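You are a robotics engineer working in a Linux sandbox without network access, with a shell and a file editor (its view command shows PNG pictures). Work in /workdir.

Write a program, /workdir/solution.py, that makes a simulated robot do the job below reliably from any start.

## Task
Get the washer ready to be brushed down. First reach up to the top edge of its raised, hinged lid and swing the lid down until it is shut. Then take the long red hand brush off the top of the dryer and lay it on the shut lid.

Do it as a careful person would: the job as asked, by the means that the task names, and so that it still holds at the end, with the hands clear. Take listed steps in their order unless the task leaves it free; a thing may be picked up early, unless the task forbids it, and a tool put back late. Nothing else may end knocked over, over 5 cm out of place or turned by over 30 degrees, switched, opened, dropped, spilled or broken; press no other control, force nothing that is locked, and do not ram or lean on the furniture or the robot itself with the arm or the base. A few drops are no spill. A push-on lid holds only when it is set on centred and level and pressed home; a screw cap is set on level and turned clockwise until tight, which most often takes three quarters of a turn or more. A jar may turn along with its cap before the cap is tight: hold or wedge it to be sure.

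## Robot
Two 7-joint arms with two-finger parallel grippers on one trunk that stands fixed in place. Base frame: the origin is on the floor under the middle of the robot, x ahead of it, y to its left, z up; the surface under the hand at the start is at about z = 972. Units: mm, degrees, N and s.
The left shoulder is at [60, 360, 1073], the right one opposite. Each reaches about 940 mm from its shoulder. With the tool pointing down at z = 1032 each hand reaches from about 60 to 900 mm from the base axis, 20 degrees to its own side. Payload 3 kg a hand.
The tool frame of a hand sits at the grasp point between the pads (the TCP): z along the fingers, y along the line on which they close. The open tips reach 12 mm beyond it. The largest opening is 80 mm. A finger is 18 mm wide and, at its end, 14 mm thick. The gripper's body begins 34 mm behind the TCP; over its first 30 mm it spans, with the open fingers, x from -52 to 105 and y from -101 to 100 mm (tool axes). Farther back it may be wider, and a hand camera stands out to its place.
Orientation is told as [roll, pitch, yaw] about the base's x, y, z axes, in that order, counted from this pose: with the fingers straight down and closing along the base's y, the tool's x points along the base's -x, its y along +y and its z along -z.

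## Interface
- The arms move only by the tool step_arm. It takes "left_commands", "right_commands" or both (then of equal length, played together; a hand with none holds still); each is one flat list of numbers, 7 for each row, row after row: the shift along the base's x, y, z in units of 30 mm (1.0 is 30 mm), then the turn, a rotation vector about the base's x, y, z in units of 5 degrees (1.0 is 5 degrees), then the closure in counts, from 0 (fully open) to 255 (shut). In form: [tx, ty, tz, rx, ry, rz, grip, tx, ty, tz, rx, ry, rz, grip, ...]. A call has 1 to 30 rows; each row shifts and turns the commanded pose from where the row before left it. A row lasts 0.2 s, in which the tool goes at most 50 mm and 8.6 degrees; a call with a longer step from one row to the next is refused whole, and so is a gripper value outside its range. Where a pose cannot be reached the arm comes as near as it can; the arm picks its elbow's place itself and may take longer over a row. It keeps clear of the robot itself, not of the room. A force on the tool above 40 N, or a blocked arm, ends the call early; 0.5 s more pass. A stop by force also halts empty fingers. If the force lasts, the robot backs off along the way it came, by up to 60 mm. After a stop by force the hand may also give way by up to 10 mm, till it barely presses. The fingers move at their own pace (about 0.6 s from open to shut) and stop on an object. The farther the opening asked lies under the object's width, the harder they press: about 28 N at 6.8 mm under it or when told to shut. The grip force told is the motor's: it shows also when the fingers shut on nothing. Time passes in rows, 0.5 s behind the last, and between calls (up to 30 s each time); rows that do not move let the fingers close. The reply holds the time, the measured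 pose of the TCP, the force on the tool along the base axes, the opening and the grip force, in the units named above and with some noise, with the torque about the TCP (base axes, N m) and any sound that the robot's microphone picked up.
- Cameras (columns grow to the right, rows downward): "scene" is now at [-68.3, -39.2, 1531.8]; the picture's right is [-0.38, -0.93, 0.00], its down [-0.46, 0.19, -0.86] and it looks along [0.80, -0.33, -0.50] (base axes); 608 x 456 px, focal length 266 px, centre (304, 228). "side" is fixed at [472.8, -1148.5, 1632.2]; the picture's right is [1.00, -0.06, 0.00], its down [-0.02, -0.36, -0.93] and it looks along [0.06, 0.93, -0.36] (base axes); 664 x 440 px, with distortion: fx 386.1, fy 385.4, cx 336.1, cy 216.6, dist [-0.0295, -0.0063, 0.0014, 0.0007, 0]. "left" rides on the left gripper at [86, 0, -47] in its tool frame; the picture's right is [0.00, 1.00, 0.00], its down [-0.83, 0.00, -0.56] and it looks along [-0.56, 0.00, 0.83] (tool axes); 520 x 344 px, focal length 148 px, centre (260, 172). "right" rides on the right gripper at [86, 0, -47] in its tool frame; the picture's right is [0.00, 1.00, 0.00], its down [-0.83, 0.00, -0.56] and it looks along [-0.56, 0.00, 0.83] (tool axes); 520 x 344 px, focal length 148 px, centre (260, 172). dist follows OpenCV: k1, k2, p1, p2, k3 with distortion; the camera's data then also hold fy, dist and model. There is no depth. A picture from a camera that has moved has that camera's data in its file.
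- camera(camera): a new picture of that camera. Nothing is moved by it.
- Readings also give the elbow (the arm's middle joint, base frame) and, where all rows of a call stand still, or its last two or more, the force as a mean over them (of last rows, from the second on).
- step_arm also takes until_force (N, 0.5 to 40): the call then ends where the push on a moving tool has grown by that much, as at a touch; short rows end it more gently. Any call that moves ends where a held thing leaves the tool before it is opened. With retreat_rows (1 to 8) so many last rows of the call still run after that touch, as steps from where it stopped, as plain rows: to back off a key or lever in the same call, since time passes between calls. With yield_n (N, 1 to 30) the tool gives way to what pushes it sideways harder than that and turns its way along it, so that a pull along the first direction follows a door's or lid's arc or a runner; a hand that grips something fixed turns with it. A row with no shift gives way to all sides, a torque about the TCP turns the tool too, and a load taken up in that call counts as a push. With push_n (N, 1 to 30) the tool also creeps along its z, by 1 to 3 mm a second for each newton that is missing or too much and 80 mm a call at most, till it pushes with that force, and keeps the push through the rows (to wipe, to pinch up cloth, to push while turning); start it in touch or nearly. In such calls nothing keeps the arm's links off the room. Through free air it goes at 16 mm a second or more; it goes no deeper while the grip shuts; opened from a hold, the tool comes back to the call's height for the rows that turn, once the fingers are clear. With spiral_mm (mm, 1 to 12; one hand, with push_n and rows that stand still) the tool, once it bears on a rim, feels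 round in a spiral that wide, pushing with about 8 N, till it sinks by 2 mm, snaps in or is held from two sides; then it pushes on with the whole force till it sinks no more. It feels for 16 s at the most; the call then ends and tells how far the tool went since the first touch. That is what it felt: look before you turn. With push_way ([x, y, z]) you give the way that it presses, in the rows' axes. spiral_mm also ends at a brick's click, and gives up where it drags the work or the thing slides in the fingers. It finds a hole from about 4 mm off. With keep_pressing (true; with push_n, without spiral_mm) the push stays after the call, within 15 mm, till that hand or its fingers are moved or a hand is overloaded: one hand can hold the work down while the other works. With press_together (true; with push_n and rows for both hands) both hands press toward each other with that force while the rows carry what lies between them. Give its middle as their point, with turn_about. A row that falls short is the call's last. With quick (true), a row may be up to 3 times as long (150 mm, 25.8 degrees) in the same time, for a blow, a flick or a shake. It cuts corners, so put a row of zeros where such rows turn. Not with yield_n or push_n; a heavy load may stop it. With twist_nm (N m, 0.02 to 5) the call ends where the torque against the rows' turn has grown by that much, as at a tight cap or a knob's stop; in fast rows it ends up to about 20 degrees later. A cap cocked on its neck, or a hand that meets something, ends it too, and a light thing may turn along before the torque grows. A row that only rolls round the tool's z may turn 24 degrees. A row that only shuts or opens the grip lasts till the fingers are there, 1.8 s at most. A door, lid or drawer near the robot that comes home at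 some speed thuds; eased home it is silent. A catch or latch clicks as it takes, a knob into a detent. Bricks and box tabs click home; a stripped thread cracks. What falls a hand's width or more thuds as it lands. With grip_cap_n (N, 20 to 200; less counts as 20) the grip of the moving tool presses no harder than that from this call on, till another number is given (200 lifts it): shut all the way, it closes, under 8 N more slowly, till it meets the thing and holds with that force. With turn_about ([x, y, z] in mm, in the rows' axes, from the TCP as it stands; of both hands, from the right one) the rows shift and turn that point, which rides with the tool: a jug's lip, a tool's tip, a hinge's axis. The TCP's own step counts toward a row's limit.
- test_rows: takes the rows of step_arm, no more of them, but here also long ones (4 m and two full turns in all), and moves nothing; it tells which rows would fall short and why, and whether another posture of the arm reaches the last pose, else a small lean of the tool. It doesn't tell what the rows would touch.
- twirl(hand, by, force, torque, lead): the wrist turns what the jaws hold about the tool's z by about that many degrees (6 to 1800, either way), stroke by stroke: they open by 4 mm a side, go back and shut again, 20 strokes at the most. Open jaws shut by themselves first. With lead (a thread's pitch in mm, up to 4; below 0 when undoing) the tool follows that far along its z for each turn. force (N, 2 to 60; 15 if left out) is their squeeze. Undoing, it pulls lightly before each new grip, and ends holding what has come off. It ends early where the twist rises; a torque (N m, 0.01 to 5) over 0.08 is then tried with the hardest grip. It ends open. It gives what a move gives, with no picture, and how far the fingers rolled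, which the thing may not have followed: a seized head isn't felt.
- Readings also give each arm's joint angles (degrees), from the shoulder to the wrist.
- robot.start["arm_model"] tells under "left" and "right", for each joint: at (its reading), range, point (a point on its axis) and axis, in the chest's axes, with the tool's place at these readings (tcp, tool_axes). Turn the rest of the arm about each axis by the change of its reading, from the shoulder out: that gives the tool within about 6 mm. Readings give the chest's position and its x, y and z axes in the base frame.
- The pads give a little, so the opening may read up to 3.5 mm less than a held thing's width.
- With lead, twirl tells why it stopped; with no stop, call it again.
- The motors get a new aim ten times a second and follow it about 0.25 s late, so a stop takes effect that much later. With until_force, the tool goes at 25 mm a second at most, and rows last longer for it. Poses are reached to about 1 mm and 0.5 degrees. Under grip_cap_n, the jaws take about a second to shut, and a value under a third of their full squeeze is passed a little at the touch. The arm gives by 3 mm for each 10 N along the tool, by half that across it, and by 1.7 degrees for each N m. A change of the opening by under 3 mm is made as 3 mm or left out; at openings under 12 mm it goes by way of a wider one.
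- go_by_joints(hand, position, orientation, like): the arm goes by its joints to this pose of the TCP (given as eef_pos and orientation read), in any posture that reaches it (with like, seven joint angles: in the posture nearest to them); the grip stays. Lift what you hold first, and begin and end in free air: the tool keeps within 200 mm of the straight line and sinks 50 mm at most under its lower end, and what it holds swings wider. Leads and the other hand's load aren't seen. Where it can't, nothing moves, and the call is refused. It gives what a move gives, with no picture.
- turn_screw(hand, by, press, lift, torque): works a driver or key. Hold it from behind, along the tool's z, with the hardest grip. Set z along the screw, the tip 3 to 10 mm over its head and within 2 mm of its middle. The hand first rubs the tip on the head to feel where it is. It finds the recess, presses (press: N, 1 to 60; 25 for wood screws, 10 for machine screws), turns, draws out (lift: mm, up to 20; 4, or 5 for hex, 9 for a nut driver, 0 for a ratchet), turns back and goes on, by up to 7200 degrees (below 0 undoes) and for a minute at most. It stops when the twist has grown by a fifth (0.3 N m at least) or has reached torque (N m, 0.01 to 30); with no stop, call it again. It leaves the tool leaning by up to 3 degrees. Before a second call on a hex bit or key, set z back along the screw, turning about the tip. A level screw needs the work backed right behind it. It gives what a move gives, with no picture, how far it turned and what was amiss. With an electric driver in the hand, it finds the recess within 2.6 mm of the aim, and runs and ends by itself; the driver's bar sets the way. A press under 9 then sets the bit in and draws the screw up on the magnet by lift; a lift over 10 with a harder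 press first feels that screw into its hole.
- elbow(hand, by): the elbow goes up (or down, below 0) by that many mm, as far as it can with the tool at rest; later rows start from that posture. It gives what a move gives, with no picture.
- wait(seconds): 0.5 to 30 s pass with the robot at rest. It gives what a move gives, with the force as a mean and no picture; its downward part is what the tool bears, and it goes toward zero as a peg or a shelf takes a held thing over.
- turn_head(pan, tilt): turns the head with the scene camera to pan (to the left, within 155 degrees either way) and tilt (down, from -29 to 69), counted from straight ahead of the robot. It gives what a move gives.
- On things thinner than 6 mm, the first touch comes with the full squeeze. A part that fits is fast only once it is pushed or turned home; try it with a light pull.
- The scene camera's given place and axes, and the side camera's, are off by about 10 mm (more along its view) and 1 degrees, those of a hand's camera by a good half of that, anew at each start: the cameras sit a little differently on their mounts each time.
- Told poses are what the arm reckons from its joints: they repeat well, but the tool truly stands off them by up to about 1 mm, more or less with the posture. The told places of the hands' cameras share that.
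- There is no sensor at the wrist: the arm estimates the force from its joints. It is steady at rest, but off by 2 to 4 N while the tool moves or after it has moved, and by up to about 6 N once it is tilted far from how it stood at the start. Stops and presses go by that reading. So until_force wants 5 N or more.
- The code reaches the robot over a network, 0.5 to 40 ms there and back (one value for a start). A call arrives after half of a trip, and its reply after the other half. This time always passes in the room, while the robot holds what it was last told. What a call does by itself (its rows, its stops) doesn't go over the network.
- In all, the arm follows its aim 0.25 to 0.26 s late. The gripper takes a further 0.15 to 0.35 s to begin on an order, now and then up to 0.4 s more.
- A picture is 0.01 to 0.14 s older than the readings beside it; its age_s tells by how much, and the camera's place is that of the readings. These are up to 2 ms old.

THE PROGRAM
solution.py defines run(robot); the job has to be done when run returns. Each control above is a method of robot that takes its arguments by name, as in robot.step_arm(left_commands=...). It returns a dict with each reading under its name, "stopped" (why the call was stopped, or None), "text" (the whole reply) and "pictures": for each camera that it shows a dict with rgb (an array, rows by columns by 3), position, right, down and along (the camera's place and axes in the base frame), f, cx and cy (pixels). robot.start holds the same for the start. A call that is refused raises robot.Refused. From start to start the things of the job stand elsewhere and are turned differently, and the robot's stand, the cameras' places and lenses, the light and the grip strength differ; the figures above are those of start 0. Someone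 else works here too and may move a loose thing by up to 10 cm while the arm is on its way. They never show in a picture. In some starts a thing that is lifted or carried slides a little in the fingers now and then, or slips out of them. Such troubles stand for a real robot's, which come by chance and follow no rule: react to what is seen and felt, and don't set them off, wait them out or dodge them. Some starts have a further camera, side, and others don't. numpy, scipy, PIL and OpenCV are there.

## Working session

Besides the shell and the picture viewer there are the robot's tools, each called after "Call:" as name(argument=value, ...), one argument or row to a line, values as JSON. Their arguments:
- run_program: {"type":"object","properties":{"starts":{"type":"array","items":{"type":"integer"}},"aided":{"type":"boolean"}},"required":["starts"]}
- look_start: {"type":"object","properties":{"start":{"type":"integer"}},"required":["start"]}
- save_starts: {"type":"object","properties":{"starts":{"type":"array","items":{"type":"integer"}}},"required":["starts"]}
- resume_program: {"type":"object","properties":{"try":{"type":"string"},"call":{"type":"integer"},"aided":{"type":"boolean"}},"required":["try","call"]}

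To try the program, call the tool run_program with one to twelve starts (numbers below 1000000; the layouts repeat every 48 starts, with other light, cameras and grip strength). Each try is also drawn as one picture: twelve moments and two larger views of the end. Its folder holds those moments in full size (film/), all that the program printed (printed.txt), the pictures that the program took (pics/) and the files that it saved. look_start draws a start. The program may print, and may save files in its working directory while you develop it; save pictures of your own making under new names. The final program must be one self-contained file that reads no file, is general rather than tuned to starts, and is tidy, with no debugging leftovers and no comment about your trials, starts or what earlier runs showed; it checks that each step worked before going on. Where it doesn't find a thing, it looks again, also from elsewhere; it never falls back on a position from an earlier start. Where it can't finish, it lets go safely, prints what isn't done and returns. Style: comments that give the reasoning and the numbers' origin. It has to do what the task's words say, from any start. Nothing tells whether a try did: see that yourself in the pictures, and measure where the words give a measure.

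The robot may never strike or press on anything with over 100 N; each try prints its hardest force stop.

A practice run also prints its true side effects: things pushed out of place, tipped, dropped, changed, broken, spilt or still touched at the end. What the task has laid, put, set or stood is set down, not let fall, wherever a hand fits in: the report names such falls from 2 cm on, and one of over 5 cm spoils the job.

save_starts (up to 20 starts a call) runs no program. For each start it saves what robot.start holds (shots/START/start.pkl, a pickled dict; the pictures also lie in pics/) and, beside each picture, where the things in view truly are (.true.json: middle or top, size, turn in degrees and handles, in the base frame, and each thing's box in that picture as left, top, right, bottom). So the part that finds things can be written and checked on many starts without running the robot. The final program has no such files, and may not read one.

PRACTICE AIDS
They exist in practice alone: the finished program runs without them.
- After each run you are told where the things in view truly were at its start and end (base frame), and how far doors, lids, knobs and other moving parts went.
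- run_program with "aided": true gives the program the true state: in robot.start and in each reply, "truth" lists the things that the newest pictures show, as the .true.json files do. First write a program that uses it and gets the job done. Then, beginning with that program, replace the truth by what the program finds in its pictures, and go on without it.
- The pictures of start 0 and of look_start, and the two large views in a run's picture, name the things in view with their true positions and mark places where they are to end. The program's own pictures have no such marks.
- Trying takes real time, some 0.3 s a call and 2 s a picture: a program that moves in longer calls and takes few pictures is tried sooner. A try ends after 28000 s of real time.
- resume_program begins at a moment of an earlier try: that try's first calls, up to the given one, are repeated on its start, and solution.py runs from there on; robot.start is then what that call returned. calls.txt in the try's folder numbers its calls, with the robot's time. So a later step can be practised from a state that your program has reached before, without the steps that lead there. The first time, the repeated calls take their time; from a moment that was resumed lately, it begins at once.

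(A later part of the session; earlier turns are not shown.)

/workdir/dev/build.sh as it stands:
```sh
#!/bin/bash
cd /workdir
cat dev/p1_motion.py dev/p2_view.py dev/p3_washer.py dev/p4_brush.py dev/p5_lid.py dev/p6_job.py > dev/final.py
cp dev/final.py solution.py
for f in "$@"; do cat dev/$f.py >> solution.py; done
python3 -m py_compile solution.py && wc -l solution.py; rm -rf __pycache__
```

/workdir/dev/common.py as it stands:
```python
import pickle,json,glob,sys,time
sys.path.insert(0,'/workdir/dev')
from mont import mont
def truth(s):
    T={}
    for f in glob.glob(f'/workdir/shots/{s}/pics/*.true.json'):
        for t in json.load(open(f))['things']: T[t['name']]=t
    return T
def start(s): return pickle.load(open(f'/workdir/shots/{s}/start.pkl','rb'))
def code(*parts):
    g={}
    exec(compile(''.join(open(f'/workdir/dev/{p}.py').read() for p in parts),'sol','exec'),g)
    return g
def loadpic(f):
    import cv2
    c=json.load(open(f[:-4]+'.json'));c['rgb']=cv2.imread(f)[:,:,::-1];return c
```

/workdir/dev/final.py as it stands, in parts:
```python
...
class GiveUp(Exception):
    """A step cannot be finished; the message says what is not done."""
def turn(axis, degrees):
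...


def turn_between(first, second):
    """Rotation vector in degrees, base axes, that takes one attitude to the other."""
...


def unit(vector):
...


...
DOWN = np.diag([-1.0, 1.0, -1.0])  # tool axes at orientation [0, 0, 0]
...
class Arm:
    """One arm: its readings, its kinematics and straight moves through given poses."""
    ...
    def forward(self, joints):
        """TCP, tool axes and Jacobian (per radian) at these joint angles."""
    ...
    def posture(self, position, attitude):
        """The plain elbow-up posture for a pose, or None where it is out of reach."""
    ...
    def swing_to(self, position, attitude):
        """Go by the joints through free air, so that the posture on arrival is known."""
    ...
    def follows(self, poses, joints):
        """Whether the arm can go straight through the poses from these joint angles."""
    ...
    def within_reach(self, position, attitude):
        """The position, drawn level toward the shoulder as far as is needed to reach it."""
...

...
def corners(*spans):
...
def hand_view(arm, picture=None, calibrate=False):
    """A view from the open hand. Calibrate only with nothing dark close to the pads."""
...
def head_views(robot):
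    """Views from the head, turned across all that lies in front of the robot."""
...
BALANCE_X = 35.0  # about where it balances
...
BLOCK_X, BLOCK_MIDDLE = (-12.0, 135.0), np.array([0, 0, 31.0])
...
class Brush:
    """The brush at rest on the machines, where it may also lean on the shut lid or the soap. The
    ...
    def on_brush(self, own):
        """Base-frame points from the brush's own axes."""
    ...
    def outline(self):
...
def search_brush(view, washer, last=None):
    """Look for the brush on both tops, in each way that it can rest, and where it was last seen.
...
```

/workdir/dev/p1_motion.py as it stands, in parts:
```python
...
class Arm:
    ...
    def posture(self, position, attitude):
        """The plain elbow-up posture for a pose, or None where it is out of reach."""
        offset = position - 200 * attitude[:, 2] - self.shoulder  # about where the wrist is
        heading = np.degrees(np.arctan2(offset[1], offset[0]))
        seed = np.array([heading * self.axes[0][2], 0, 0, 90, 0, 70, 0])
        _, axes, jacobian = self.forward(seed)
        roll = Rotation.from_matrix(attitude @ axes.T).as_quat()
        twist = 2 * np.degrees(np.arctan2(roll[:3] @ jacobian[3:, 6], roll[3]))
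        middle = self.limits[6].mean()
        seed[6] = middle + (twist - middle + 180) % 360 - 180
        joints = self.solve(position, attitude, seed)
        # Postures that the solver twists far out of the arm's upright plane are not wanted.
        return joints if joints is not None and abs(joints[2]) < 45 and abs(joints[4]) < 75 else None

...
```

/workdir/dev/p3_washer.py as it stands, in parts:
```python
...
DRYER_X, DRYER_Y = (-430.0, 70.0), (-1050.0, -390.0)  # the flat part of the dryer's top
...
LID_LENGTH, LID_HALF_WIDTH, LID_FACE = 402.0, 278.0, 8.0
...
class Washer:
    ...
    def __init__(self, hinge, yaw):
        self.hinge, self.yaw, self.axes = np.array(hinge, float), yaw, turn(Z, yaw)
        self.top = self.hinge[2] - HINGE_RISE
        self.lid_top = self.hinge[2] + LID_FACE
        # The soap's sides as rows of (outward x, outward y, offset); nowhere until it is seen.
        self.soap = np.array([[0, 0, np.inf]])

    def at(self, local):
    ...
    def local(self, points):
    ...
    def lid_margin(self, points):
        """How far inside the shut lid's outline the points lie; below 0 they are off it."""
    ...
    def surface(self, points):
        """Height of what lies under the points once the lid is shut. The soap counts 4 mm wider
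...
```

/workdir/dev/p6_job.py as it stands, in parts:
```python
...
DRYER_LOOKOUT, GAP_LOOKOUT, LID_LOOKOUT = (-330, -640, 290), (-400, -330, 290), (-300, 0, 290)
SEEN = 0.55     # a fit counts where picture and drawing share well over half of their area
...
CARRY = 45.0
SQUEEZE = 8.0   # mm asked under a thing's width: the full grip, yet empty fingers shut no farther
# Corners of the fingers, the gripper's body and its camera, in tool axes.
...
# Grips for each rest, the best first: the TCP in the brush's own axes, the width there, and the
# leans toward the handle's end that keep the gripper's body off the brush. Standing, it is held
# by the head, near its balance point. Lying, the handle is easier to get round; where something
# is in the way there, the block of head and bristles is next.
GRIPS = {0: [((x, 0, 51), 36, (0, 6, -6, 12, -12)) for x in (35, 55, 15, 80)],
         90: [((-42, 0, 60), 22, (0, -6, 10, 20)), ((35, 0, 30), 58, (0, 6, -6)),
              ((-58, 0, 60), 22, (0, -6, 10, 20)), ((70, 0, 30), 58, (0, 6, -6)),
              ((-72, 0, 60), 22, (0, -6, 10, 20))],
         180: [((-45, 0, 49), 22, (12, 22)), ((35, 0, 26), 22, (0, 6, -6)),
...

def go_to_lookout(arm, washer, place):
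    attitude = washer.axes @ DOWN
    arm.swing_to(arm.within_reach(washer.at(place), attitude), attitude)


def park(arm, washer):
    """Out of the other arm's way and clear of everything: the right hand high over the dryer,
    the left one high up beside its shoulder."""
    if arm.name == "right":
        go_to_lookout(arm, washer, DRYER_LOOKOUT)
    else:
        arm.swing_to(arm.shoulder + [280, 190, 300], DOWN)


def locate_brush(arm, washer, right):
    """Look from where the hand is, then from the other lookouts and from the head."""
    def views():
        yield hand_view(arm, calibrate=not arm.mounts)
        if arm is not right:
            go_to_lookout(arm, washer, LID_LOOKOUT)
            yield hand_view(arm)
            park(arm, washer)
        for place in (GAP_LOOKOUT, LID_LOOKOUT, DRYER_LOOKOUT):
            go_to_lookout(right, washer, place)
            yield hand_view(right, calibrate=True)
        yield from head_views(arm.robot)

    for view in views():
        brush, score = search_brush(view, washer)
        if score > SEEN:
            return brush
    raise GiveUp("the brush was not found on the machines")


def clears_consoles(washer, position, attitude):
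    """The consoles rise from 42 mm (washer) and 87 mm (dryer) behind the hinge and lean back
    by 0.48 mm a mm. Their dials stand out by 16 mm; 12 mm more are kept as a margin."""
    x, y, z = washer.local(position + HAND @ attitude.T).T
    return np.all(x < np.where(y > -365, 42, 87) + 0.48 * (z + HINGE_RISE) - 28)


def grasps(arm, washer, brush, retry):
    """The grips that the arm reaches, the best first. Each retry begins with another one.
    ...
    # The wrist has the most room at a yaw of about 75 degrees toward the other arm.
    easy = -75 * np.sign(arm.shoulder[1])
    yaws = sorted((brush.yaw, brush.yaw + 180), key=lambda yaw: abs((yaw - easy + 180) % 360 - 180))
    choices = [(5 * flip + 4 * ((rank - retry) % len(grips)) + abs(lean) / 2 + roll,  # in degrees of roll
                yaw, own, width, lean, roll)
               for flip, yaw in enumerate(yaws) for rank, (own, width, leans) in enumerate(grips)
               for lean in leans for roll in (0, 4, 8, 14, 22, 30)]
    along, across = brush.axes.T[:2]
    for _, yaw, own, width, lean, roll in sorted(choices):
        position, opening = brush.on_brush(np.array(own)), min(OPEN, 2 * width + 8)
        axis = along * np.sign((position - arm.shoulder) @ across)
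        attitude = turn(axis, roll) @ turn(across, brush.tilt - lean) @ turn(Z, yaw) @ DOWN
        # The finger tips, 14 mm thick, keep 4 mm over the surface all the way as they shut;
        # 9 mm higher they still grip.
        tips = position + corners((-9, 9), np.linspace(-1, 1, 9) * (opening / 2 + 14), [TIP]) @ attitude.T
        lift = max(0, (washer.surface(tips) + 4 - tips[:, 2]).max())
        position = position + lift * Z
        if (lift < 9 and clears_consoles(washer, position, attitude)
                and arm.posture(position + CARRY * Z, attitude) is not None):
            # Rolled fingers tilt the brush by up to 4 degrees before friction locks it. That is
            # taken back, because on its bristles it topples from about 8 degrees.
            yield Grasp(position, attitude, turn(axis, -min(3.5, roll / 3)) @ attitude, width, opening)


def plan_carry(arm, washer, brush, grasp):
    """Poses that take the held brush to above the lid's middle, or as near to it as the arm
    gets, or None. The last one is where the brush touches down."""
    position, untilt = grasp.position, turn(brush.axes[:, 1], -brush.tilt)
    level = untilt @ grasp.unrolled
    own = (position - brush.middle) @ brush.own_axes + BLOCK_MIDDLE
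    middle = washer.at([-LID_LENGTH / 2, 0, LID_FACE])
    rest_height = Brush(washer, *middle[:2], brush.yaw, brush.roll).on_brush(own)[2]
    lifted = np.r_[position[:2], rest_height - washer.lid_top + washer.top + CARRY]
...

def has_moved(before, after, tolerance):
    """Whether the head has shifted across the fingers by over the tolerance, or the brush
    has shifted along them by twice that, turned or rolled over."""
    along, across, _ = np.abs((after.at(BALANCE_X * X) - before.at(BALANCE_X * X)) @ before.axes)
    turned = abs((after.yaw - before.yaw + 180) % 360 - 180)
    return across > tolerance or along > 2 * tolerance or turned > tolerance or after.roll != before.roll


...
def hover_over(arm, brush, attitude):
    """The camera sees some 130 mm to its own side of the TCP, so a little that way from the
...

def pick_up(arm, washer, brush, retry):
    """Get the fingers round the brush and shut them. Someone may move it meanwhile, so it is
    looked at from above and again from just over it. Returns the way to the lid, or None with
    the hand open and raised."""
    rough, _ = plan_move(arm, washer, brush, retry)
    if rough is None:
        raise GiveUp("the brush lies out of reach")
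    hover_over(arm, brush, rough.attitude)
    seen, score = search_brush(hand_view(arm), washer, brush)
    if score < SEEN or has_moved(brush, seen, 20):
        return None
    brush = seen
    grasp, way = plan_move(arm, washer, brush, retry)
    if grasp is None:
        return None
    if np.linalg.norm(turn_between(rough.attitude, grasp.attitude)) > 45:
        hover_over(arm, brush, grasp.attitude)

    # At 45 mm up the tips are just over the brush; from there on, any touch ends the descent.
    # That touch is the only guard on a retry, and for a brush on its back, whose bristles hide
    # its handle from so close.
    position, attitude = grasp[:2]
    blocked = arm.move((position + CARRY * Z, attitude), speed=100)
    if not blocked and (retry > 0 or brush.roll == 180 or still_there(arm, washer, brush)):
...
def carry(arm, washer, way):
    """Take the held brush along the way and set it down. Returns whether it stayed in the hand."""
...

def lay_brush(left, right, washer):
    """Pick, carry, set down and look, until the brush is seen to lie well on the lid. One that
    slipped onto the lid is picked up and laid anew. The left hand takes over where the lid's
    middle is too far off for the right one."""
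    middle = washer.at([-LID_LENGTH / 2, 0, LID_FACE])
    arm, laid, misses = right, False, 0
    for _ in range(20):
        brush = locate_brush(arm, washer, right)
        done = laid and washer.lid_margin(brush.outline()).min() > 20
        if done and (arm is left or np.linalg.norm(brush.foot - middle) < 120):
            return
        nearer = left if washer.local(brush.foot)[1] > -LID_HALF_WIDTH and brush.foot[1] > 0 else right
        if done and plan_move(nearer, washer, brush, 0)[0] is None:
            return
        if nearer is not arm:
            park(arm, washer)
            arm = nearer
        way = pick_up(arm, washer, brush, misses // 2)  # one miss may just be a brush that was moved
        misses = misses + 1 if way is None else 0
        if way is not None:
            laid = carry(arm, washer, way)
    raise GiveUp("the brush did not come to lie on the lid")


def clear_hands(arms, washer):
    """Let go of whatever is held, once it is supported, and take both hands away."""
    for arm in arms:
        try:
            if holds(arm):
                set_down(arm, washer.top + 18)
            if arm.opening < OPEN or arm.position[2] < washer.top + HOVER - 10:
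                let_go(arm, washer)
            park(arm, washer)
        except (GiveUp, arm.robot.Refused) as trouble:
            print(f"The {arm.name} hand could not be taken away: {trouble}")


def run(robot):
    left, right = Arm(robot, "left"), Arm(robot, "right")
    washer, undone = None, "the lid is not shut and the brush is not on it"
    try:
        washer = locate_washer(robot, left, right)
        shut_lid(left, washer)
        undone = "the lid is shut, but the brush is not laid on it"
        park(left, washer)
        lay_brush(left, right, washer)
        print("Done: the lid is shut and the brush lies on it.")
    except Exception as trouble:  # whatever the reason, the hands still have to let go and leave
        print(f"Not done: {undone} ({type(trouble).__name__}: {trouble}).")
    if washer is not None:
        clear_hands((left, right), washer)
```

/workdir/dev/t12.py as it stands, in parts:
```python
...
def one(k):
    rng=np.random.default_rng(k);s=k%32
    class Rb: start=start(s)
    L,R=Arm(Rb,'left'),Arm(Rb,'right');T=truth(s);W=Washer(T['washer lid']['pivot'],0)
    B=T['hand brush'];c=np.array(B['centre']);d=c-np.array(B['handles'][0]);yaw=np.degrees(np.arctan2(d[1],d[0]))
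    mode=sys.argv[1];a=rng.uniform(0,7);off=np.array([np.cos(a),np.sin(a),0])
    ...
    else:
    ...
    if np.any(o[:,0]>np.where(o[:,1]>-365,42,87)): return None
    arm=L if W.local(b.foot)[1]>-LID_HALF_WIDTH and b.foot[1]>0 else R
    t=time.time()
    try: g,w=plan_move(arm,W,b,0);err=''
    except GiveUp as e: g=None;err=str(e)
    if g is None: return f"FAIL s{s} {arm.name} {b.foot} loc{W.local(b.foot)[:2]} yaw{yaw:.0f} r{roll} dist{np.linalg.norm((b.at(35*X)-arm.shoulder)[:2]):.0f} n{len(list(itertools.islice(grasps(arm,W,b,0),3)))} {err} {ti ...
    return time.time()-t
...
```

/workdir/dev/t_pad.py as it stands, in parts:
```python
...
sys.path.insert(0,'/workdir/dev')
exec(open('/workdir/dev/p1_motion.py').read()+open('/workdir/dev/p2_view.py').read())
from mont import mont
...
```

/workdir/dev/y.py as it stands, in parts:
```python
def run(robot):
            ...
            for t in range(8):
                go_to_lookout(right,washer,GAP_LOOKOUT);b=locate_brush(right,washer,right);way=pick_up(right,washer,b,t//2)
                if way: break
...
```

```bash
cd /workdir; mkdir -p dev/bak3; cp dev/p[1-6]_*.py dev/bak3/; python3 - <<'E'
p='/workdir/dev/p6_job.py';s=open(p).read()
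def rep(a,b):
    global s
    assert s.count(a)==1,a
    s=s.replace(a,b)
rep('''SQUEEZE = 8.0   # mm asked under a thing's width: the full grip, yet empty fingers shut no farther''',
'''SQUEEZE = 12.0  # mm asked under a thing's width: the full grip with room to spare''')
rep('''# leans toward the handle's end that keep the gripper's body off the brush. Standing, it is held
# by the head, near its balance point. Lying, the handle is easier to get round; where something
# is in the way there, the block of head and bristles is next.
''','''# leans toward the handle's end that keep the gripper's body off the brush. Where it can be, the
# brush is held near its balance point, so that its weight does not twist it out of the fingers:
# standing, by the head; on its side, across head and bristles. The handle is next.
''')
rep('''         90: [((-42, 0, 60), 22, (0, -6, 10, 20)), ((35, 0, 30), 58, (0, 6, -6)),
              ((-58, 0, 60), 22, (0, -6, 10, 20)), ((70, 0, 30), 58, (0, 6, -6)),
''','''         90: [((35, 0, 30), 58, (0, 6, -6)), ((-42, 0, 60), 22, (0, -6, 10, 20)),
              ((70, 0, 30), 58, (0, 6, -6)), ((-58, 0, 60), 22, (0, -6, 10, 20)),
''')
a=s.index('def go_to_lookout');b=s.index('def clears_consoles')
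s=s[:a]+'''def go_to_lookout(arm, washer, place):
    attitude = washer.axes @ DOWN
    arm.swing_to(arm.within_reach(washer.at(place), attitude), attitude)


def park(arm, washer):
    """Out of the other arm's way and clear of everything: the left hand high up beside its
    shoulder, the right one high over the dryer, but no farther left than its shoulder."""
    if arm.name == "left":
        position = arm.shoulder + [280, 190, 300]
    else:
        position = arm.within_reach(np.minimum(washer.at(DRYER_LOOKOUT), [np.inf, arm.shoulder[1], np.inf]), DOWN)
    if np.linalg.norm(arm.position - position) > 20:
        arm.swing_to(position, DOWN)


def by_nearness(arms, point):
    return sorted(arms, key=lambda arm: np.linalg.norm(arm.shoulder - point))


def locate_brush(arm, arms, washer):
    """Look from where this arm's hand is, then from the lookouts and from the head."""
    def views():
        yield hand_view(arm, calibrate=not arm.mounts)
        for place in (GAP_LOOKOUT, LID_LOOKOUT, DRYER_LOOKOUT):
            near, far = by_nearness(arms, washer.at(place))
            park(far, washer)
            go_to_lookout(near, washer, place)
            yield hand_view(near, calibrate=True)
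        yield from head_views(arm.robot)

    for view in views():
        brush, score = search_brush(view, washer)
        if score > SEEN:
            return brush
    raise GiveUp("the brush was not found on the machines")


'''+s[b:]
a=s.index('def plan_carry');b=s.index('def has_moved')
s=s[:a]+'''def places_on_lid(arm, washer, brush):
    """The brush as it could be laid on the lid, from its middle toward the arm, the best first."""
    inward = unit((arm.shoulder - washer.lid_middle) * [1, 1, 0])
    crosses_gap = washer.lid_margin(brush.at(BALANCE_X * X)) < 0
    options = []
    for swing, distance in itertools.product(range(-90, 91, 15), range(0, 400, 15)):
        laid = Brush(washer, *(washer.lid_middle + distance * inward)[:2], brush.yaw + swing, brush.roll)
        if washer.lid_margin(laid.at([[x, 0, 0] for x in BLOCK_X])).min() > 30:
            overhang = max(0, 30 - washer.lid_margin(laid.outline()).min())
            # The gap between the machines is as wide as the brush, so it is crossed at right angles.
            lengthwise = crosses_gap * (laid.axes[:, 0] @ washer.axes[:, 0]) ** 2
            options.append((distance + 0.3 * abs(swing) + 2 * overhang + 100 * lengthwise, laid))
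    return [laid for _, laid in sorted(options, key=lambda option: option[0])]


def stopovers(arm, washer, brush):
    """The brush as it could be set down for the other arm on the washer's side of the dryer, the
    least turned first. Some 40 mm all round it are flat and free of the soap, for the fingers."""
    room = corners(np.linspace(-180, 180, 19), np.linspace(-70, 70, 5), [0])
    low, high = np.transpose([DRYER_X, DRYER_Y])
    swings = sorted(range(-90, 91, 15), key=abs)
    places = []
    for swing, y, x in itertools.product(swings, (-500, -580), (-220, -150, -290)):
        laid = Brush(washer, *washer.at([x, y, 0])[:2], brush.yaw + swing, brush.roll)
        around = washer.local(laid.at(room))[:, :2]
        if np.all((around > low) & (around < high)) and washer.surface(laid.at(room)).max() == washer.top:
            places.append(laid)
    return places


def plan_carry(arm, washer, brush, grasp, places):
    """Poses that take the held brush to the first of the places that the arm gets to, or None.
    The last one is where the brush touches down."""
    position, untilt = grasp.position, turn(brush.axes[:, 1], -brush.tilt)
    level = untilt @ grasp.unrolled
    own = (position - brush.middle) @ brush.own_axes + BLOCK_MIDDLE
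    rest_height = Brush(washer, *washer.lid_middle[:2], brush.yaw, brush.roll).on_brush(own)[2]
    lifted = np.r_[position[:2], rest_height - washer.lid_top + washer.top + CARRY]
    # The brush first comes forward to where its handle, 180 mm long, swings clear of the consoles.
    clear = lifted - max(0, washer.local(lifted)[0] + 170) * washer.axes[:, 0]
    clear = arm.within_reach(clear, level)
    joints = arm.posture(position + CARRY * Z, grasp.attitude)
    for laid in places:
        down, turned = laid.on_brush(own), laid.own_axes @ brush.own_axes.T @ grasp.unrolled
        over = np.r_[down[:2], lifted[2]]
        way = [(lifted, untilt @ grasp.attitude), (clear, level),
               (clear, turned), (over, turned), (down, turned)]
        if arm.posture(over, turned) is not None and arm.follows(way, joints):
            return way
    return None


def plan_move(arm, washer, brush, goal, retry):
    """The best of the first few grips from which there is a way to the goal: (grasp, way)."""
    places = goal(arm, washer, brush)
    for grasp in itertools.islice(grasps(arm, washer, brush, retry), 8):
        way = plan_carry(arm, washer, brush, grasp, places)
        if way is not None:
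            return grasp, way
    return None, None


def choose_move(arms, washer, brush, retry):
    """Which arm takes the brush where, and in what attitude: (arm, goal, attitude).

    The nearer arm takes it to the lid if it can. The farther one may reach across by 150 mm,
    which keeps it clear of the parked hand. Else the nearer one brings the brush within its reach.
    """
    near, far = by_nearness(arms, brush.foot)
    takers = (near, far) if abs(brush.foot[1]) < 150 else (near,)
    for arm, goal in [(arm, places_on_lid) for arm in takers] + [(near, stopovers)]:
        grasp, _ = plan_move(arm, washer, brush, goal, retry)
        if grasp is not None:
            return arm, goal, grasp.attitude
    raise GiveUp("the brush lies out of reach")


'''+s[b:]
rep('''def pick_up(arm, washer, brush, retry):
    """Get the fingers round the brush and shut them. Someone may move it meanwhile, so it is
    looked at from above and again from just over it. Returns the way to the lid, or None with
    the hand open and raised."""
    rough, _ = plan_move(arm, washer, brush, retry)
    if rough is None:
        raise GiveUp("the brush lies out of reach")
    hover_over(arm, brush, rough.attitude)
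''','''def pick_up(arm, washer, brush, goal, attitude, retry):
    """Get the fingers round the brush and shut them. Someone may move it meanwhile, so it is
    looked at from above and again from just over it. Returns the way to the goal, or None with
    the hand open and raised."""
    hover_over(arm, brush, attitude)
''')
rep('''    grasp, way = plan_move(arm, washer, brush, retry)
    if grasp is None:
        return None
    if np.linalg.norm(turn_between(rough.attitude, grasp.attitude)) > 45:''','''    grasp, way = plan_move(arm, washer, brush, goal, retry)
    if grasp is None:
        return None
    if np.linalg.norm(turn_between(attitude, grasp.attitude)) > 45:''')
a=s.index('def lay_brush');b=s.index('def clear_hands')
s=s[:a]+'''def lay_brush(left, right, washer):
    """Pick, carry, set down and look, until the brush is seen to lie well on the lid. One that
    slipped onto the lid is picked up and laid anew. The left hand takes over where the lid's
    middle is too far off for the right one."""
    arm, laid, misses = right, False, 0
    for _ in range(20):
        brush = locate_brush(arm, (left, right), washer)
        if laid and washer.lid_margin(brush.outline()).min() > 20:
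            if (arm is left or np.linalg.norm(brush.foot - washer.lid_middle) < 120
                    or plan_move(left, washer, brush, places_on_lid, 0)[0] is None):
                return
        retry = misses // 2  # one miss or slip may be chance; a second one calls for another grip
        arm, goal, attitude = choose_move((left, right), washer, brush, retry)
        park(left if arm is right else right, washer)
        way = pick_up(arm, washer, brush, goal, attitude, retry)
        if way is not None:
            laid = carry(arm, washer, way)
        misses = 0 if way is not None and laid else misses + 1
    raise GiveUp("the brush did not come to lie on the lid")


'''+s[b:]
rep('''        park(left, washer)
        lay_brush''','''        park(left, washer)
        lay_brush''')
open(p,'w').write(s)
p='/workdir/dev/p3_washer.py';s=open(p).read()
rep('''        self.lid_top = self.hinge[2] + LID_FACE
''','''        self.lid_top = self.hinge[2] + LID_FACE
        self.lid_middle = self.at([-LID_LENGTH / 2, 0, LID_FACE])
''')
open(p,'w').write(s)
E
cd dev; python3 - <<'E'
s=open('t12.py').read()
s=s.replace("s=k%32","s=k%48 if len(sys.argv)<4 else int(sys.argv[3])")
s=s.replace("""    arm=L if W.local(b.foot)[1]>-LID_HALF_WIDTH and b.foot[1]>0 else R
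""","""    arm=by_nearness((L,R),b.foot)[0]
    if s==45: W.soap=ConvexHull(corners((422,478),(-256,-166))).equations;b=Brush(W,c[0],c[1],yaw,roll)
""")
s=s.replace("""    try: g,w=plan_move(arm,W,b,0);err=''
""","""    try:
        a2,goal,g=choose_move((L,R),W,b,0);err=''
        if goal is stopovers:
            g,w=plan_move(a2,W,b,goal,0);own=(g.position-b.middle)@b.own_axes+BLOCK_MIDDLE
            laid=min(stopovers(a2,W,b),key=lambda l:np.linalg.norm(l.on_brush(own)-w[-1][0]));t1=time.time()-t
            a3,goal3,_=choose_move((L,R),W,laid,0)
            if goal3 is not places_on_lid or s!=45: return f"STOP s{s} {a2.name} {b.foot} r{roll} -> {laid.foot} {a3.name} {goal3.__name__} {t1:.0f}s"
""")
open('t12.py','w').write(s)
E
time python3 t12.py moved 240; time python3 t12.py moved 40 45
```

```text
200 of 200 max t 10.558005809783936
15 of 15 max t 13.752060174942017
real	0m26.580s
user	0m46.789s
sys	0m0.590s

real	0m32.398s
user	1m2.002s
sys	0m0.170s
```

```bash
cd /workdir/dev; cat > t15.py <<'E'
from common import *
globals().update(code('p1_motion','p2_view','p3_washer','p4_brush','p5_lid','p6_job'))
class Rb: start=start(45)
R=Arm(Rb,'right');rng=np.random.default_rng(0);m=0
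for k in range(20000):
    q=rng.uniform(R.limits[:,0]+6,R.limits[:,1]-6);q[3]=42
    p,A,_=R.forward(q);m=max(m,np.linalg.norm(p-200*A[:,2]-R.shoulder))
print(m)
E
python3 t15.py; time python3 t12.py slip 480; time python3 t12.py slip 80 45
```

```text
801.320683032039
449 of 450 max t 6.8511364459991455
FAIL s31 right [ 762. -271.  972.] loc[ -26. -321.] yaw-81 r-90 dist709 n0 the brush lies out of reach 0s
60 of 61 max t 8.668433904647827
FAIL s45 left [494. 265. 972.] loc[-194. -285.] yaw194 r-90 dist413 n0 the brush lies out of reach 0s
real	0m31.497s
user	1m0.675s
sys	0m0.525s

real	0m14.745s
user	0m26.677s
sys	0m0.192s
```

```bash
cd /workdir; python3 - <<'E'
def edit(p,*pairs):
    s=open(p).read()
    for a,b in pairs:
        assert s.count(a)==1,a
        s=s.replace(a,b)
    open(p,'w').write(s)
edit('/workdir/dev/p1_motion.py',('''  # about where the wrist is
''','''  # about where the wrist is
        if np.linalg.norm(offset) > 810:  # farther than the arm's model stretches
            return None
'''))
edit('/workdir/dev/p6_job.py',('''    for _, yaw, own, width, lean, roll in sorted(choices):
''','''    # Up to 9 mm higher the fingers still grip well. Beside the lid's edge they may have to stand
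    # higher by all of its 20 mm, which is the last resort.
    for most_lift, (_, yaw, own, width, lean, roll) in itertools.product((9, 20), sorted(choices)):
'''),('''        # The finger tips, 14 mm thick, keep 4 mm over the surface all the way as they shut;
        # 9 mm higher they still grip.
''','''        # The finger tips, 14 mm thick, keep 4 mm over the surface all the way as they shut.
'''),('if (lift < 9 and','if (lift < most_lift and'),
('''        position = arm.within_reach(np.minimum(washer.at(DRYER_LOOKOUT), [np.inf, arm.shoulder[1], np.inf]), DOWN)
''','''        x, y, z = washer.at(DRYER_LOOKOUT)
        position = arm.within_reach(np.array([x, min(y, arm.shoulder[1]), z]), DOWN)
'''))
E
cd dev; time python3 t12.py slip 480; time python3 t12.py slip 160 45;  time python3 t12.py moved 80 45; cd ..; dev/build.sh dbg
```

```text
450 of 450 max t 4.089964151382446
117 of 117 max t 1.299037218093872
31 of 31 max t 1.0913357734680176
1132 solution.py
real	0m21.513s
user	0m40.652s
sys	0m0.446s

real	0m7.024s
user	0m13.033s
sys	0m0.291s

real	0m5.176s
user	0m9.291s
sys	0m0.230s
```

Call:
run_program(
  starts=[45,93,141,38],
)

```text
start 45: the program ran to its end; ended at 108 s after 53 calls; force stops 0; side effects: none; picture: runs/044_start45/film.png
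truly, at the start (base frame, mm): washer lid middle [696.0, 549.0, 1189.0], turned to 92.0 degrees (shut 0.0, open 104.0); hand brush middle [660.0, -228.0, 1011.0], turned 171.0 degrees; dryer start button middle [808.0, -361.0, 1056.0], slid to -0.0 (shut 0.0, open 5.0); laundry soap bar middle [450.0, -211.0, 987.0], turned -90.0 degrees; dryer timer dial middle [804.0, -196.0, 1058.0], turned to -0.0 degrees (shut 0.0, open 180.0)
truly, at the end (base frame, mm): washer lid middle [483.0, 549.0, 985.0], turned to -0.0 degrees (shut 0.0, open 104.0); hand brush middle [487.0, 549.0, 1031.0], turned 95.0 degrees; laundry soap bar middle [450.0, -211.0, 987.0], turned -90.0 degrees
truly, parts that move: washer lid turns from 0 (shut) to 104 (open) degrees: 92 at the start, -0 to 92 on the way, -0 at the end; dryer start button slides from 0 (shut) to 5 (open) mm: -0 at the start, -0 to -0 on the way, -0 at the end; dryer timer dial turns from 0 (shut) to 180 (open) degrees: -0 at the start, -0 to -0 on the way, -0 at the end; dryer wrinkle care dial turns from 0 (shut) to 60 (open) degrees: 0 at the start, 0 to 0 on the way, 0 at the end; dryer heat dial turns from 0 (shut) to 120 (open) degrees: 0 at the start, 0 to 0 on the way, 0 at the end; cold supply valve turns from 0 (shut) to 270 (open) degrees: 270 at the start, 270 to 270 on the way, 270 at the end; dryer drum turns from 0 (shut) to 360 (open) degrees: 0 at the start, 0 to 0 on the way, 0 at the end; washer start button slides from 0 (shut) to 5 (open) mm: -0 at the start, -0 to -0 on the way, -0 at the end
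Done: the lid is shut and the brush lies on it.

start 93: the program ran to its end; ended at 104 s after 53 calls; force stops 0; side effects: none; picture: runs/044_start93/film.png
truly, at the start (base frame, mm): washer lid middle [696.0, 549.0, 1189.0], turned to 92.0 degrees (shut 0.0, open 104.0); hand brush middle [660.0, -228.0, 1011.0], turned 171.0 degrees; dryer start button middle [808.0, -361.0, 1056.0], slid to -0.0 (shut 0.0, open 5.0); laundry soap bar middle [450.0, -211.0, 987.0], turned -90.0 degrees; dryer timer dial middle [804.0, -196.0, 1058.0], turned to -0.0 degrees (shut 0.0, open 180.0)
truly, at the end (base frame, mm): washer lid middle [483.0, 549.0, 985.0], turned to -0.0 degrees (shut 0.0, open 104.0); hand brush middle [488.0, 552.0, 1031.0], turned 96.0 degrees; laundry soap bar middle [450.0, -211.0, 987.0], turned -90.0 degrees
truly, parts that move: washer lid turns from 0 (shut) to 104 (open) degrees: 92 at the start, -0 to 92 on the way, -0 at the end; dryer start button slides from 0 (shut) to 5 (open) mm: -0 at the start, -0 to -0 on the way, -0 at the end; dryer timer dial turns from 0 (shut) to 180 (open) degrees: -0 at the start, -0 to -0 on the way, -0 at the end; washer load size dial turns from 0 (shut) to 120 (open) degrees: 60 at the start, 60 to 60 on the way, 60 at the end; dryer wrinkle care dial turns from 0 (shut) to 60 (open) degrees: 0 at the start, 0 to 0 on the way, 0 at the end; dryer heat dial turns from 0 (shut) to 120 (open) degrees: 0 at the start, 0 to 0 on the way, 0 at the end; cold supply valve turns from 0 (shut) to 270 (open) degrees: 270 at the start, 270 to 270 on the way, 270 at the end; dryer drum turns from 0 (shut) to 360 (open) degrees: 0 at the start, 0 to 0 on the way, 0 at the end
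Done: the lid is shut and the brush lies on it.

start 141: the program ran to its end; ended at 107 s after 53 calls; force stops 0; side effects: none; picture: runs/044_start141/film.png
truly, at the start (base frame, mm): washer lid middle [696.0, 549.0, 1189.0], turned to 92.0 degrees (shut 0.0, open 104.0); hand brush middle [660.0, -228.0, 1011.0], turned 171.0 degrees; dryer start button middle [808.0, -361.0, 1056.0], slid to -0.0 (shut 0.0, open 5.0); laundry soap bar middle [450.0, -211.0, 987.0], turned -90.0 degrees; dryer timer dial middle [804.0, -196.0, 1058.0], turned to -0.0 degrees (shut 0.0, open 180.0)
truly, at the end (base frame, mm): washer lid middle [483.0, 549.0, 985.0], turned to -0.0 degrees (shut 0.0, open 104.0); hand brush middle [486.0, 552.0, 1031.0], turned 96.0 degrees; laundry soap bar middle [450.0, -211.0, 987.0], turned -90.0 degrees
truly, parts that move: washer lid turns from 0 (shut) to 104 (open) degrees: 92 at the start, -0 to 92 on the way, -0 at the end; dryer start button slides from 0 (shut) to 5 (open) mm: -0 at the start, -0 to -0 on the way, -0 at the end; dryer timer dial turns from 0 (shut) to 180 (open) degrees: -0 at the start, -0 to -0 on the way, -0 at the end; dryer wrinkle care dial turns from 0 (shut) to 60 (open) degrees: 0 at the start, 0 to 0 on the way, 0 at the end; dryer heat dial turns from 0 (shut) to 120 (open) degrees: 0 at the start, 0 to 0 on the way, 0 at the end; cold supply valve turns from 0 (shut) to 270 (open) degrees: 270 at the start, 270 to 270 on the way, 270 at the end; washer start button slides from 0 (shut) to 5 (open) mm: -0 at the start, -0 to -0 on the way, -0 at the end; washer cycle dial turns from 0 (shut) to 250 (open) degrees: 0 at the start, 0 to 0 on the way, 0 at the end
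Done: the lid is shut and the brush lies on it.

start 38: the program ran to its end; ended at 83 s after 41 calls; force stops 0; side effects: none; picture: runs/044_start38/film.png
truly, at the start (base frame, mm): washer lid middle [846.0, 49.0, 1189.0], turned to 92.0 degrees (shut 0.0, open 104.0); hand brush middle [664.0, -547.0, 1011.0], turned 3.0 degrees
truly, at the end (base frame, mm): washer lid middle [633.0, 49.0, 985.0], turned to -0.0 degrees (shut 0.0, open 104.0); hand brush middle [636.0, 48.0, 1031.0], turned 78.0 degrees; laundry soap bar middle [772.0, -650.0, 987.0], turned -90.0 degrees
truly, parts that move: washer lid turns from 0 (shut) to 104 (open) degrees: 92 at the start, 0 to 92 on the way, -0 at the end; dryer wrinkle care dial turns from 0 (shut) to 60 (open) degrees: 0 at the start, 0 to 0 on the way, 0 at the end; dryer heat dial turns from 0 (shut) to 120 (open) degrees: 0 at the start, 0 to 0 on the way, 0 at the end; dryer timer dial turns from 0 (shut) to 180 (open) degrees: -0 at the start, -0 to -0 on the way, -0 at the end; dryer start button slides from 0 (shut) to 5 (open) mm: -0 at the start, -0 to -0 on the way, -0 at the end; washer start button slides from 0 (shut) to 5 (open) mm: -0 at the start, -0 to -0 on the way, -0 at the end; washer cycle dial turns from 0 (shut) to 250 (open) degrees: 0 at the start, 0 to 0 on the way, 0 at the end; washer temperature dial turns from 0 (shut) to 120 (open) degrees: 0 at the start, 0 to 0 on the way, 0 at the end
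Done: the lid is shut and the brush lies on it.
```

View /workdir/runs/044_start45/film.png

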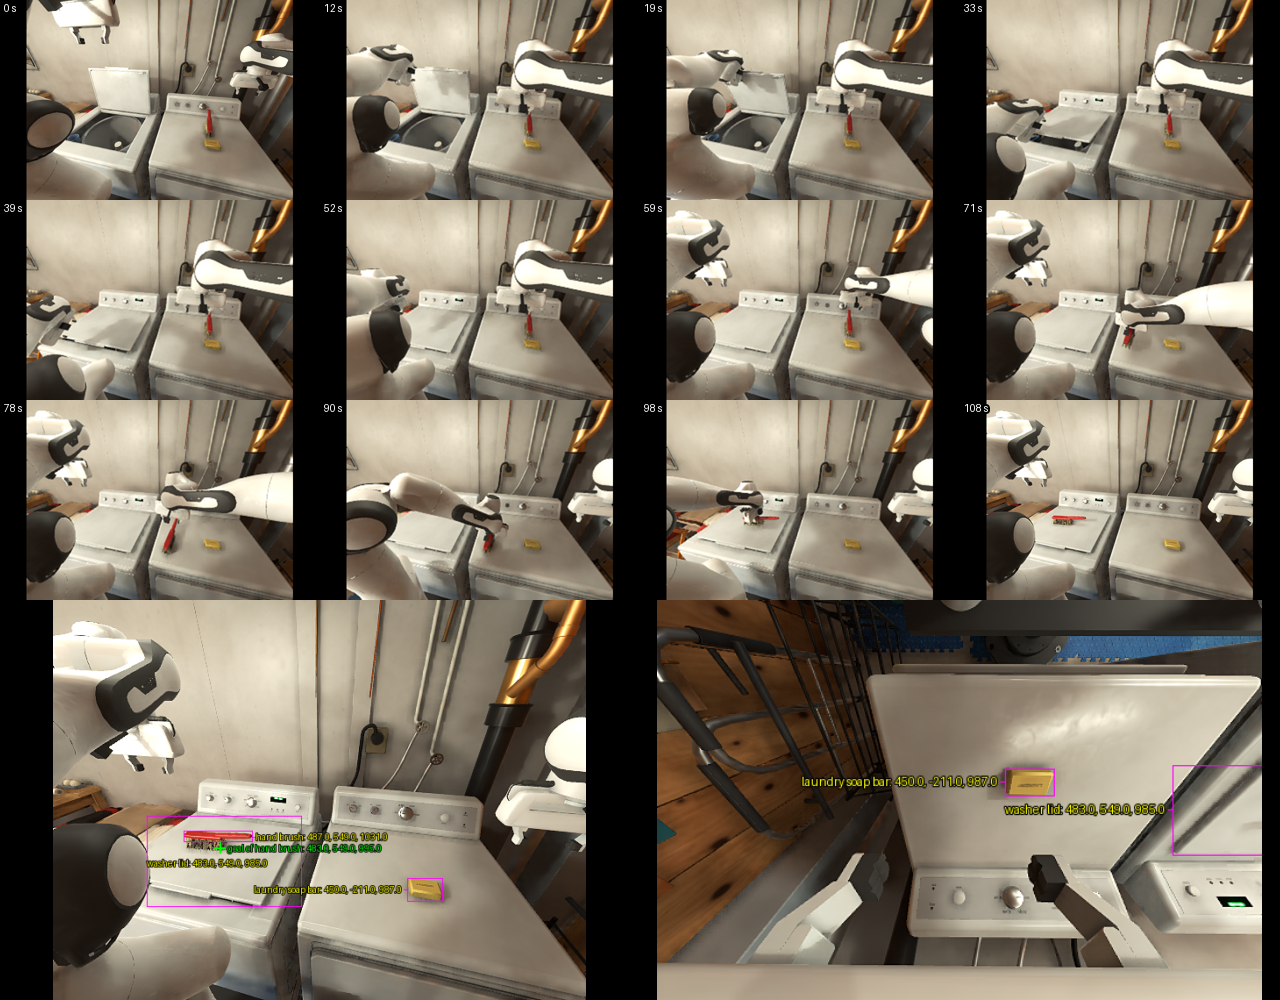

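```bash
cd /workdir; python3 dev/rep.py 044; grep -v "find_mount" runs/044_start45/log.txt | tail -32 | sed 's/  */ /g' | cut -c1-200
```

```text
start38 ang(92.40, 0.45) swing:T err3 <44.5 click> press_lid:T S660,-550,3:.87 S661,-549,3:.92 F658,-548,3:.96 carry:T S635,42,78:.95
start45 ang(92.40, 0.46) swing:T err4 <45.4 click> press_lid:T S659,-227,170:.88 S660,-227,171:.95 F660,-228,171:.95 carry:T S463,50,170:.96 S463,48,170:.96 F463,49,170:.96 carry:T S487,548,95:.96
start93 ang(92.40, 0.33) swing:T err3 <43.8 click> press_lid:T S656,-227,171:.85 S657,-228,171:.93 F658,-227,171:.95 carry:T S470,53,171:.94 S472,52,171:.96 F473,53,171:.96 carry:T S487,552,97:.96
start141 ang(92.20, 0.46) swing:T err3 <44.9 click> press_lid:T S656,-230,170:.87 S658,-227,170:.95 F658,-227,170:.96 carry:T S470,52,170:.95 S471,52,171:.95 F471,52,171:.95 carry:T S487,554,96:.96
search_brush -> (B([ 659.5 -226.8 973.1],170.6,0) , 0.95) [0.7s]
plan_move -> (([ 624.9 -221.1 1024.1], [ 0. 0. -9.], [ 0. 0. -9.], 36, 80.00), (([ 624.9 -221.1 1069.1], [ 0. 0. -9.]), ([ 511.9 -220.3 1069.1], [ 0. 0. -9.]), ([ 511.9 -220.3 1069.1], [ 0. 0. -9.]), 
 61.9 right move [ 624.6 -220.9 1069. ] err[-0.3 0.2 -0.1] F[-0.9, -0.3, -0.5] w80.0 q[ 18 6 -4 111 1 63 23] 
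fit_brush -> (B([ 659.7 -227.5 973.1],170.7,0) , 0.95) [0.1s]
 64.3 right move [ 624.6 -221.5 1024.3] err[-0.3 -0.4 0.2] F[0.5, -1.1, -0.8] w80.0 q[ 18 8 -4 115 1 57 23] 
 65.9 right move [ 624.7 -221.6 1024.4] err[-0.2 -0.5 0.3] F[0.5, -1.5, -0.8] w35.9 q[ 18 8 -4 115 1 57 23] 
 67.0 right move [ 625.2 -221.4 1068.8] err[ 0.3 -0.3 -0.3] F[0.3, -0.5, -2.8] w35.9 q[ 18 6 -4 111 1 63 23] 
 71.2 right move [ 429.3 55.2 1069.1] err[-0. 1.1 0. ] F[0.7, -0.1, -2.8] w35.9 q[ 28 2 21 117 0 61 58] 
 74.0 right move [ 429.8 55.2 1024.5] err[0. 0. 0.] F[-0.8, -0.1, -2.6] w35.9 q[ 28 4 21 121 -2 55 59] stopped in row 2 (right hand): the force on the tool changed by as much as was asked; the command
set_down -> True [0.0s]
 75.5 right move [ 429.3 54.9 1024.6] err[-0.5 -0.3 0.1] F[-0.7, -0.3, -0.8] w65.9 q[ 28 4 21 121 -2 55 59] 
 77.9 right move [ 429. 54.7 1152.9] err[-0.8 -0.5 -0.2] F[0.2, -0.9, -1.2] w80.0 q[ 27 -2 21 108 1 73 57] 
carry -> True [0.0s]
search_brush -> (B([463.3 50.4 973.1],170.5,0) , 0.96) [0.6s]
plan_move -> (([ 428.8 56.2 1024.1], [ 0. 0. -10.], [ 0. 0. -10.], 36, 80.00), (([ 428.8 56.2 1069.1], [ 0. 0. -10.]), ([ 428.8 56.2 1069.1], [ 0. 0. -10.]), ([ 428.8 56.2 1069.1], [ 0. 0. -85.]), ([ 
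 80.9 right swing_to [ 353.3 -360.2 1275. ] err[ 0.5 -0.1 -0.1] F[0.6, -0.3, -1.7] w80.0 q[ 0 -45 0 128 0 97 0] 
 83.6 left swing_to [ 444. 53.6 1152.4] err[ 0.4 -0.1 -0.7] F[-0.1, -0.1, 0.3] w80.0 q[ 37 -12 1 120 0 72 29] 
search_brush -> (B([462.7 48.3 973.1],170.1,0) , 0.96) [0.6s]
plan_move -> (([ 428.2 54.3 1024.1], [ 0. 0. -10.], [ 0. 0. -10.], 36, 80.00), (([ 428.2 54.3 1069.1], [ 0. 0. -10.]), ([ 428.2 54.3 1069.1], [ 0. 0. -10.]), ([ 428.2 54.3 1069.1], [ 0. 0. -85.]), ([ 
 85.9 left move [ 428.2 54.1 1069.1] err[ 0. -0.2 0. ] F[0.2, -1.8, 0.5] w80.0 q[ 37 -12 2 132 1 60 29] 
fit_brush -> (B([462.8 49. 973.1],170.1,0) , 0.96) [0.1s]
 88.4 left move [ 428.4 54.1 1024.4] err[ 0.2 -0.2 0.3] F[-0.1, 0.2, -2.0] w80.0 q[ 37 -8 3 136 1 53 29] 
 89.9 left move [ 428.3 54.2 1024.3] err[ 0.1 -0.1 0.2] F[0.0, 0.4, -1.6] w35.9 q[ 37 -8 3 136 1 53 29] 
 91.0 left move [ 427.8 54.9 1069.8] err[-0.4 0.6 0.7] F[0.7, 0.3, -1.6] w35.9 q[ 37 -12 3 132 1 60 29] 
 99.1 left move [ 484. 583.5 1069. ] err[ 0.7 0.4 -0.1] F[-0.4, 0.4, -1.0] w35.9 q[ 22 -17 -46 131 -14 61 -102] 
 101.1 left move [ 483.8 583.9 1044.5] err[0. 0. 0.] F[0.3, -0.1, -1.7] w35.9 q[ 22 -15 -48 134 -13 57 -103] stopped in row 2 (left hand): the force on the tool changed by as much as was asked; the co
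set_down -> True [0.0s]
 102.4 left move [ 483.1 583.3 1044.5] err[-0.7 -0.6 0. ] F[0.3, -1.0, 0.4] w65.9 q[ 22 -15 -48 134 -13 57 -103] 
 104.8 left move [ 483.1 583. 1152.7] err[-0.7 -0.9 -0.4] F[0.2, -0.7, -0.1] w79.8 q[ 20 -21 -42 122 -14 74 -101] 
carry -> True [0.0s]
search_brush -> (B([486.8 548. 973.1],94.7,0) , 0.96) [0.6s]
 107.8 left swing_to [ 340.2 550.2 1372.9] err[0.2 0.3 0.1] F[-1.1, -1.1, 0.0] w79.8 q[-32 -31 -1 104 -1 107 -34] 
```

```bash
cd /workdir; cat dev/z.py; python3 - <<'E'
for f in ('y','z'):
    p=f'/workdir/dev/{f}.py';s=open(p).read()
    s=s.replace("go_to_lookout(right,washer,GAP_LOOKOUT);b=locate_brush(right,washer,right);way=pick_up(right,washer,b,t//2)",
      "go_to_lookout(right,washer,GAP_LOOKOUT);b=locate_brush(right,(left,right),washer);way=pick_up(right,washer,b,places_on_lid,plan_move(right,washer,b,places_on_lid,t//2)[0].attitude,t//2)")
    open(p,'w').write(s);print(f,'places_on_lid' in s)
E
dev/build.sh dbg y
```

```text
def run(robot):
    left, right = Arm(robot, "left"), Arm(robot, "right")
    washer = locate_washer(robot, left, right);shut_lid(left, washer);park(left, washer)
    rng=np.random.default_rng(int(abs(washer.hinge.sum())*100))
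    def tr(tag):
        T={}
        for cam in ('right','scene'):
            T.update({t['name']:t for t in robot.camera(camera=cam).get('truth',[])})
        b=[T[n] for n in ('hand brush','laundry soap bar') if n in T]
        print('TRUTH',tag,[((washer.local(np.array(t['centre'])).round()+[0,0,12]).astype(int).tolist(),t['yaw'],t['tilt']) for t in b],file=_LOG,flush=True)
        return T
    robot.turn_head(pan=-25,tilt=35)
    for k in range(4):
        try:
            go_to_lookout(right,washer,DRYER_LOOKOUT);S=np.array(tr('pre')['laundry soap bar']['centre'])
            way=None;go_to_lookout(right,washer,GAP_LOOKOUT)
            for t in range(8):
                b=locate_brush(right,washer,right);way=pick_up(right,washer,b,t//2)
                if way: break
            off=way[0][0]-b.foot
            sw=(rng.uniform(-70,70)-b.yaw+90)%180-90
            A=turn(Z,sw)@way[1][1];p=S+turn(Z,b.yaw+sw)@[rng.uniform(-110,110),rng.uniform(-75,75),0]+turn(Z,sw)@off;p[2]=way[0][0][2]
            right.move(way[0],way[1],(p,A),speed=120)
            A=turn(turn(Z,b.yaw+sw)@X,rng.choice([0,0,10,-10]))@A
            right.move((p,A));let_go(right,washer);tr('dropped')
            lay_brush(left,right,washer);tr('laid');park(left,washer)
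        except Exception as e: print('FAILED',k,repr(e));print('TRUTH FAILED',repr(e),file=_LOG);clear_hands((left,right),washer)
y True
z False
1157 solution.py
```

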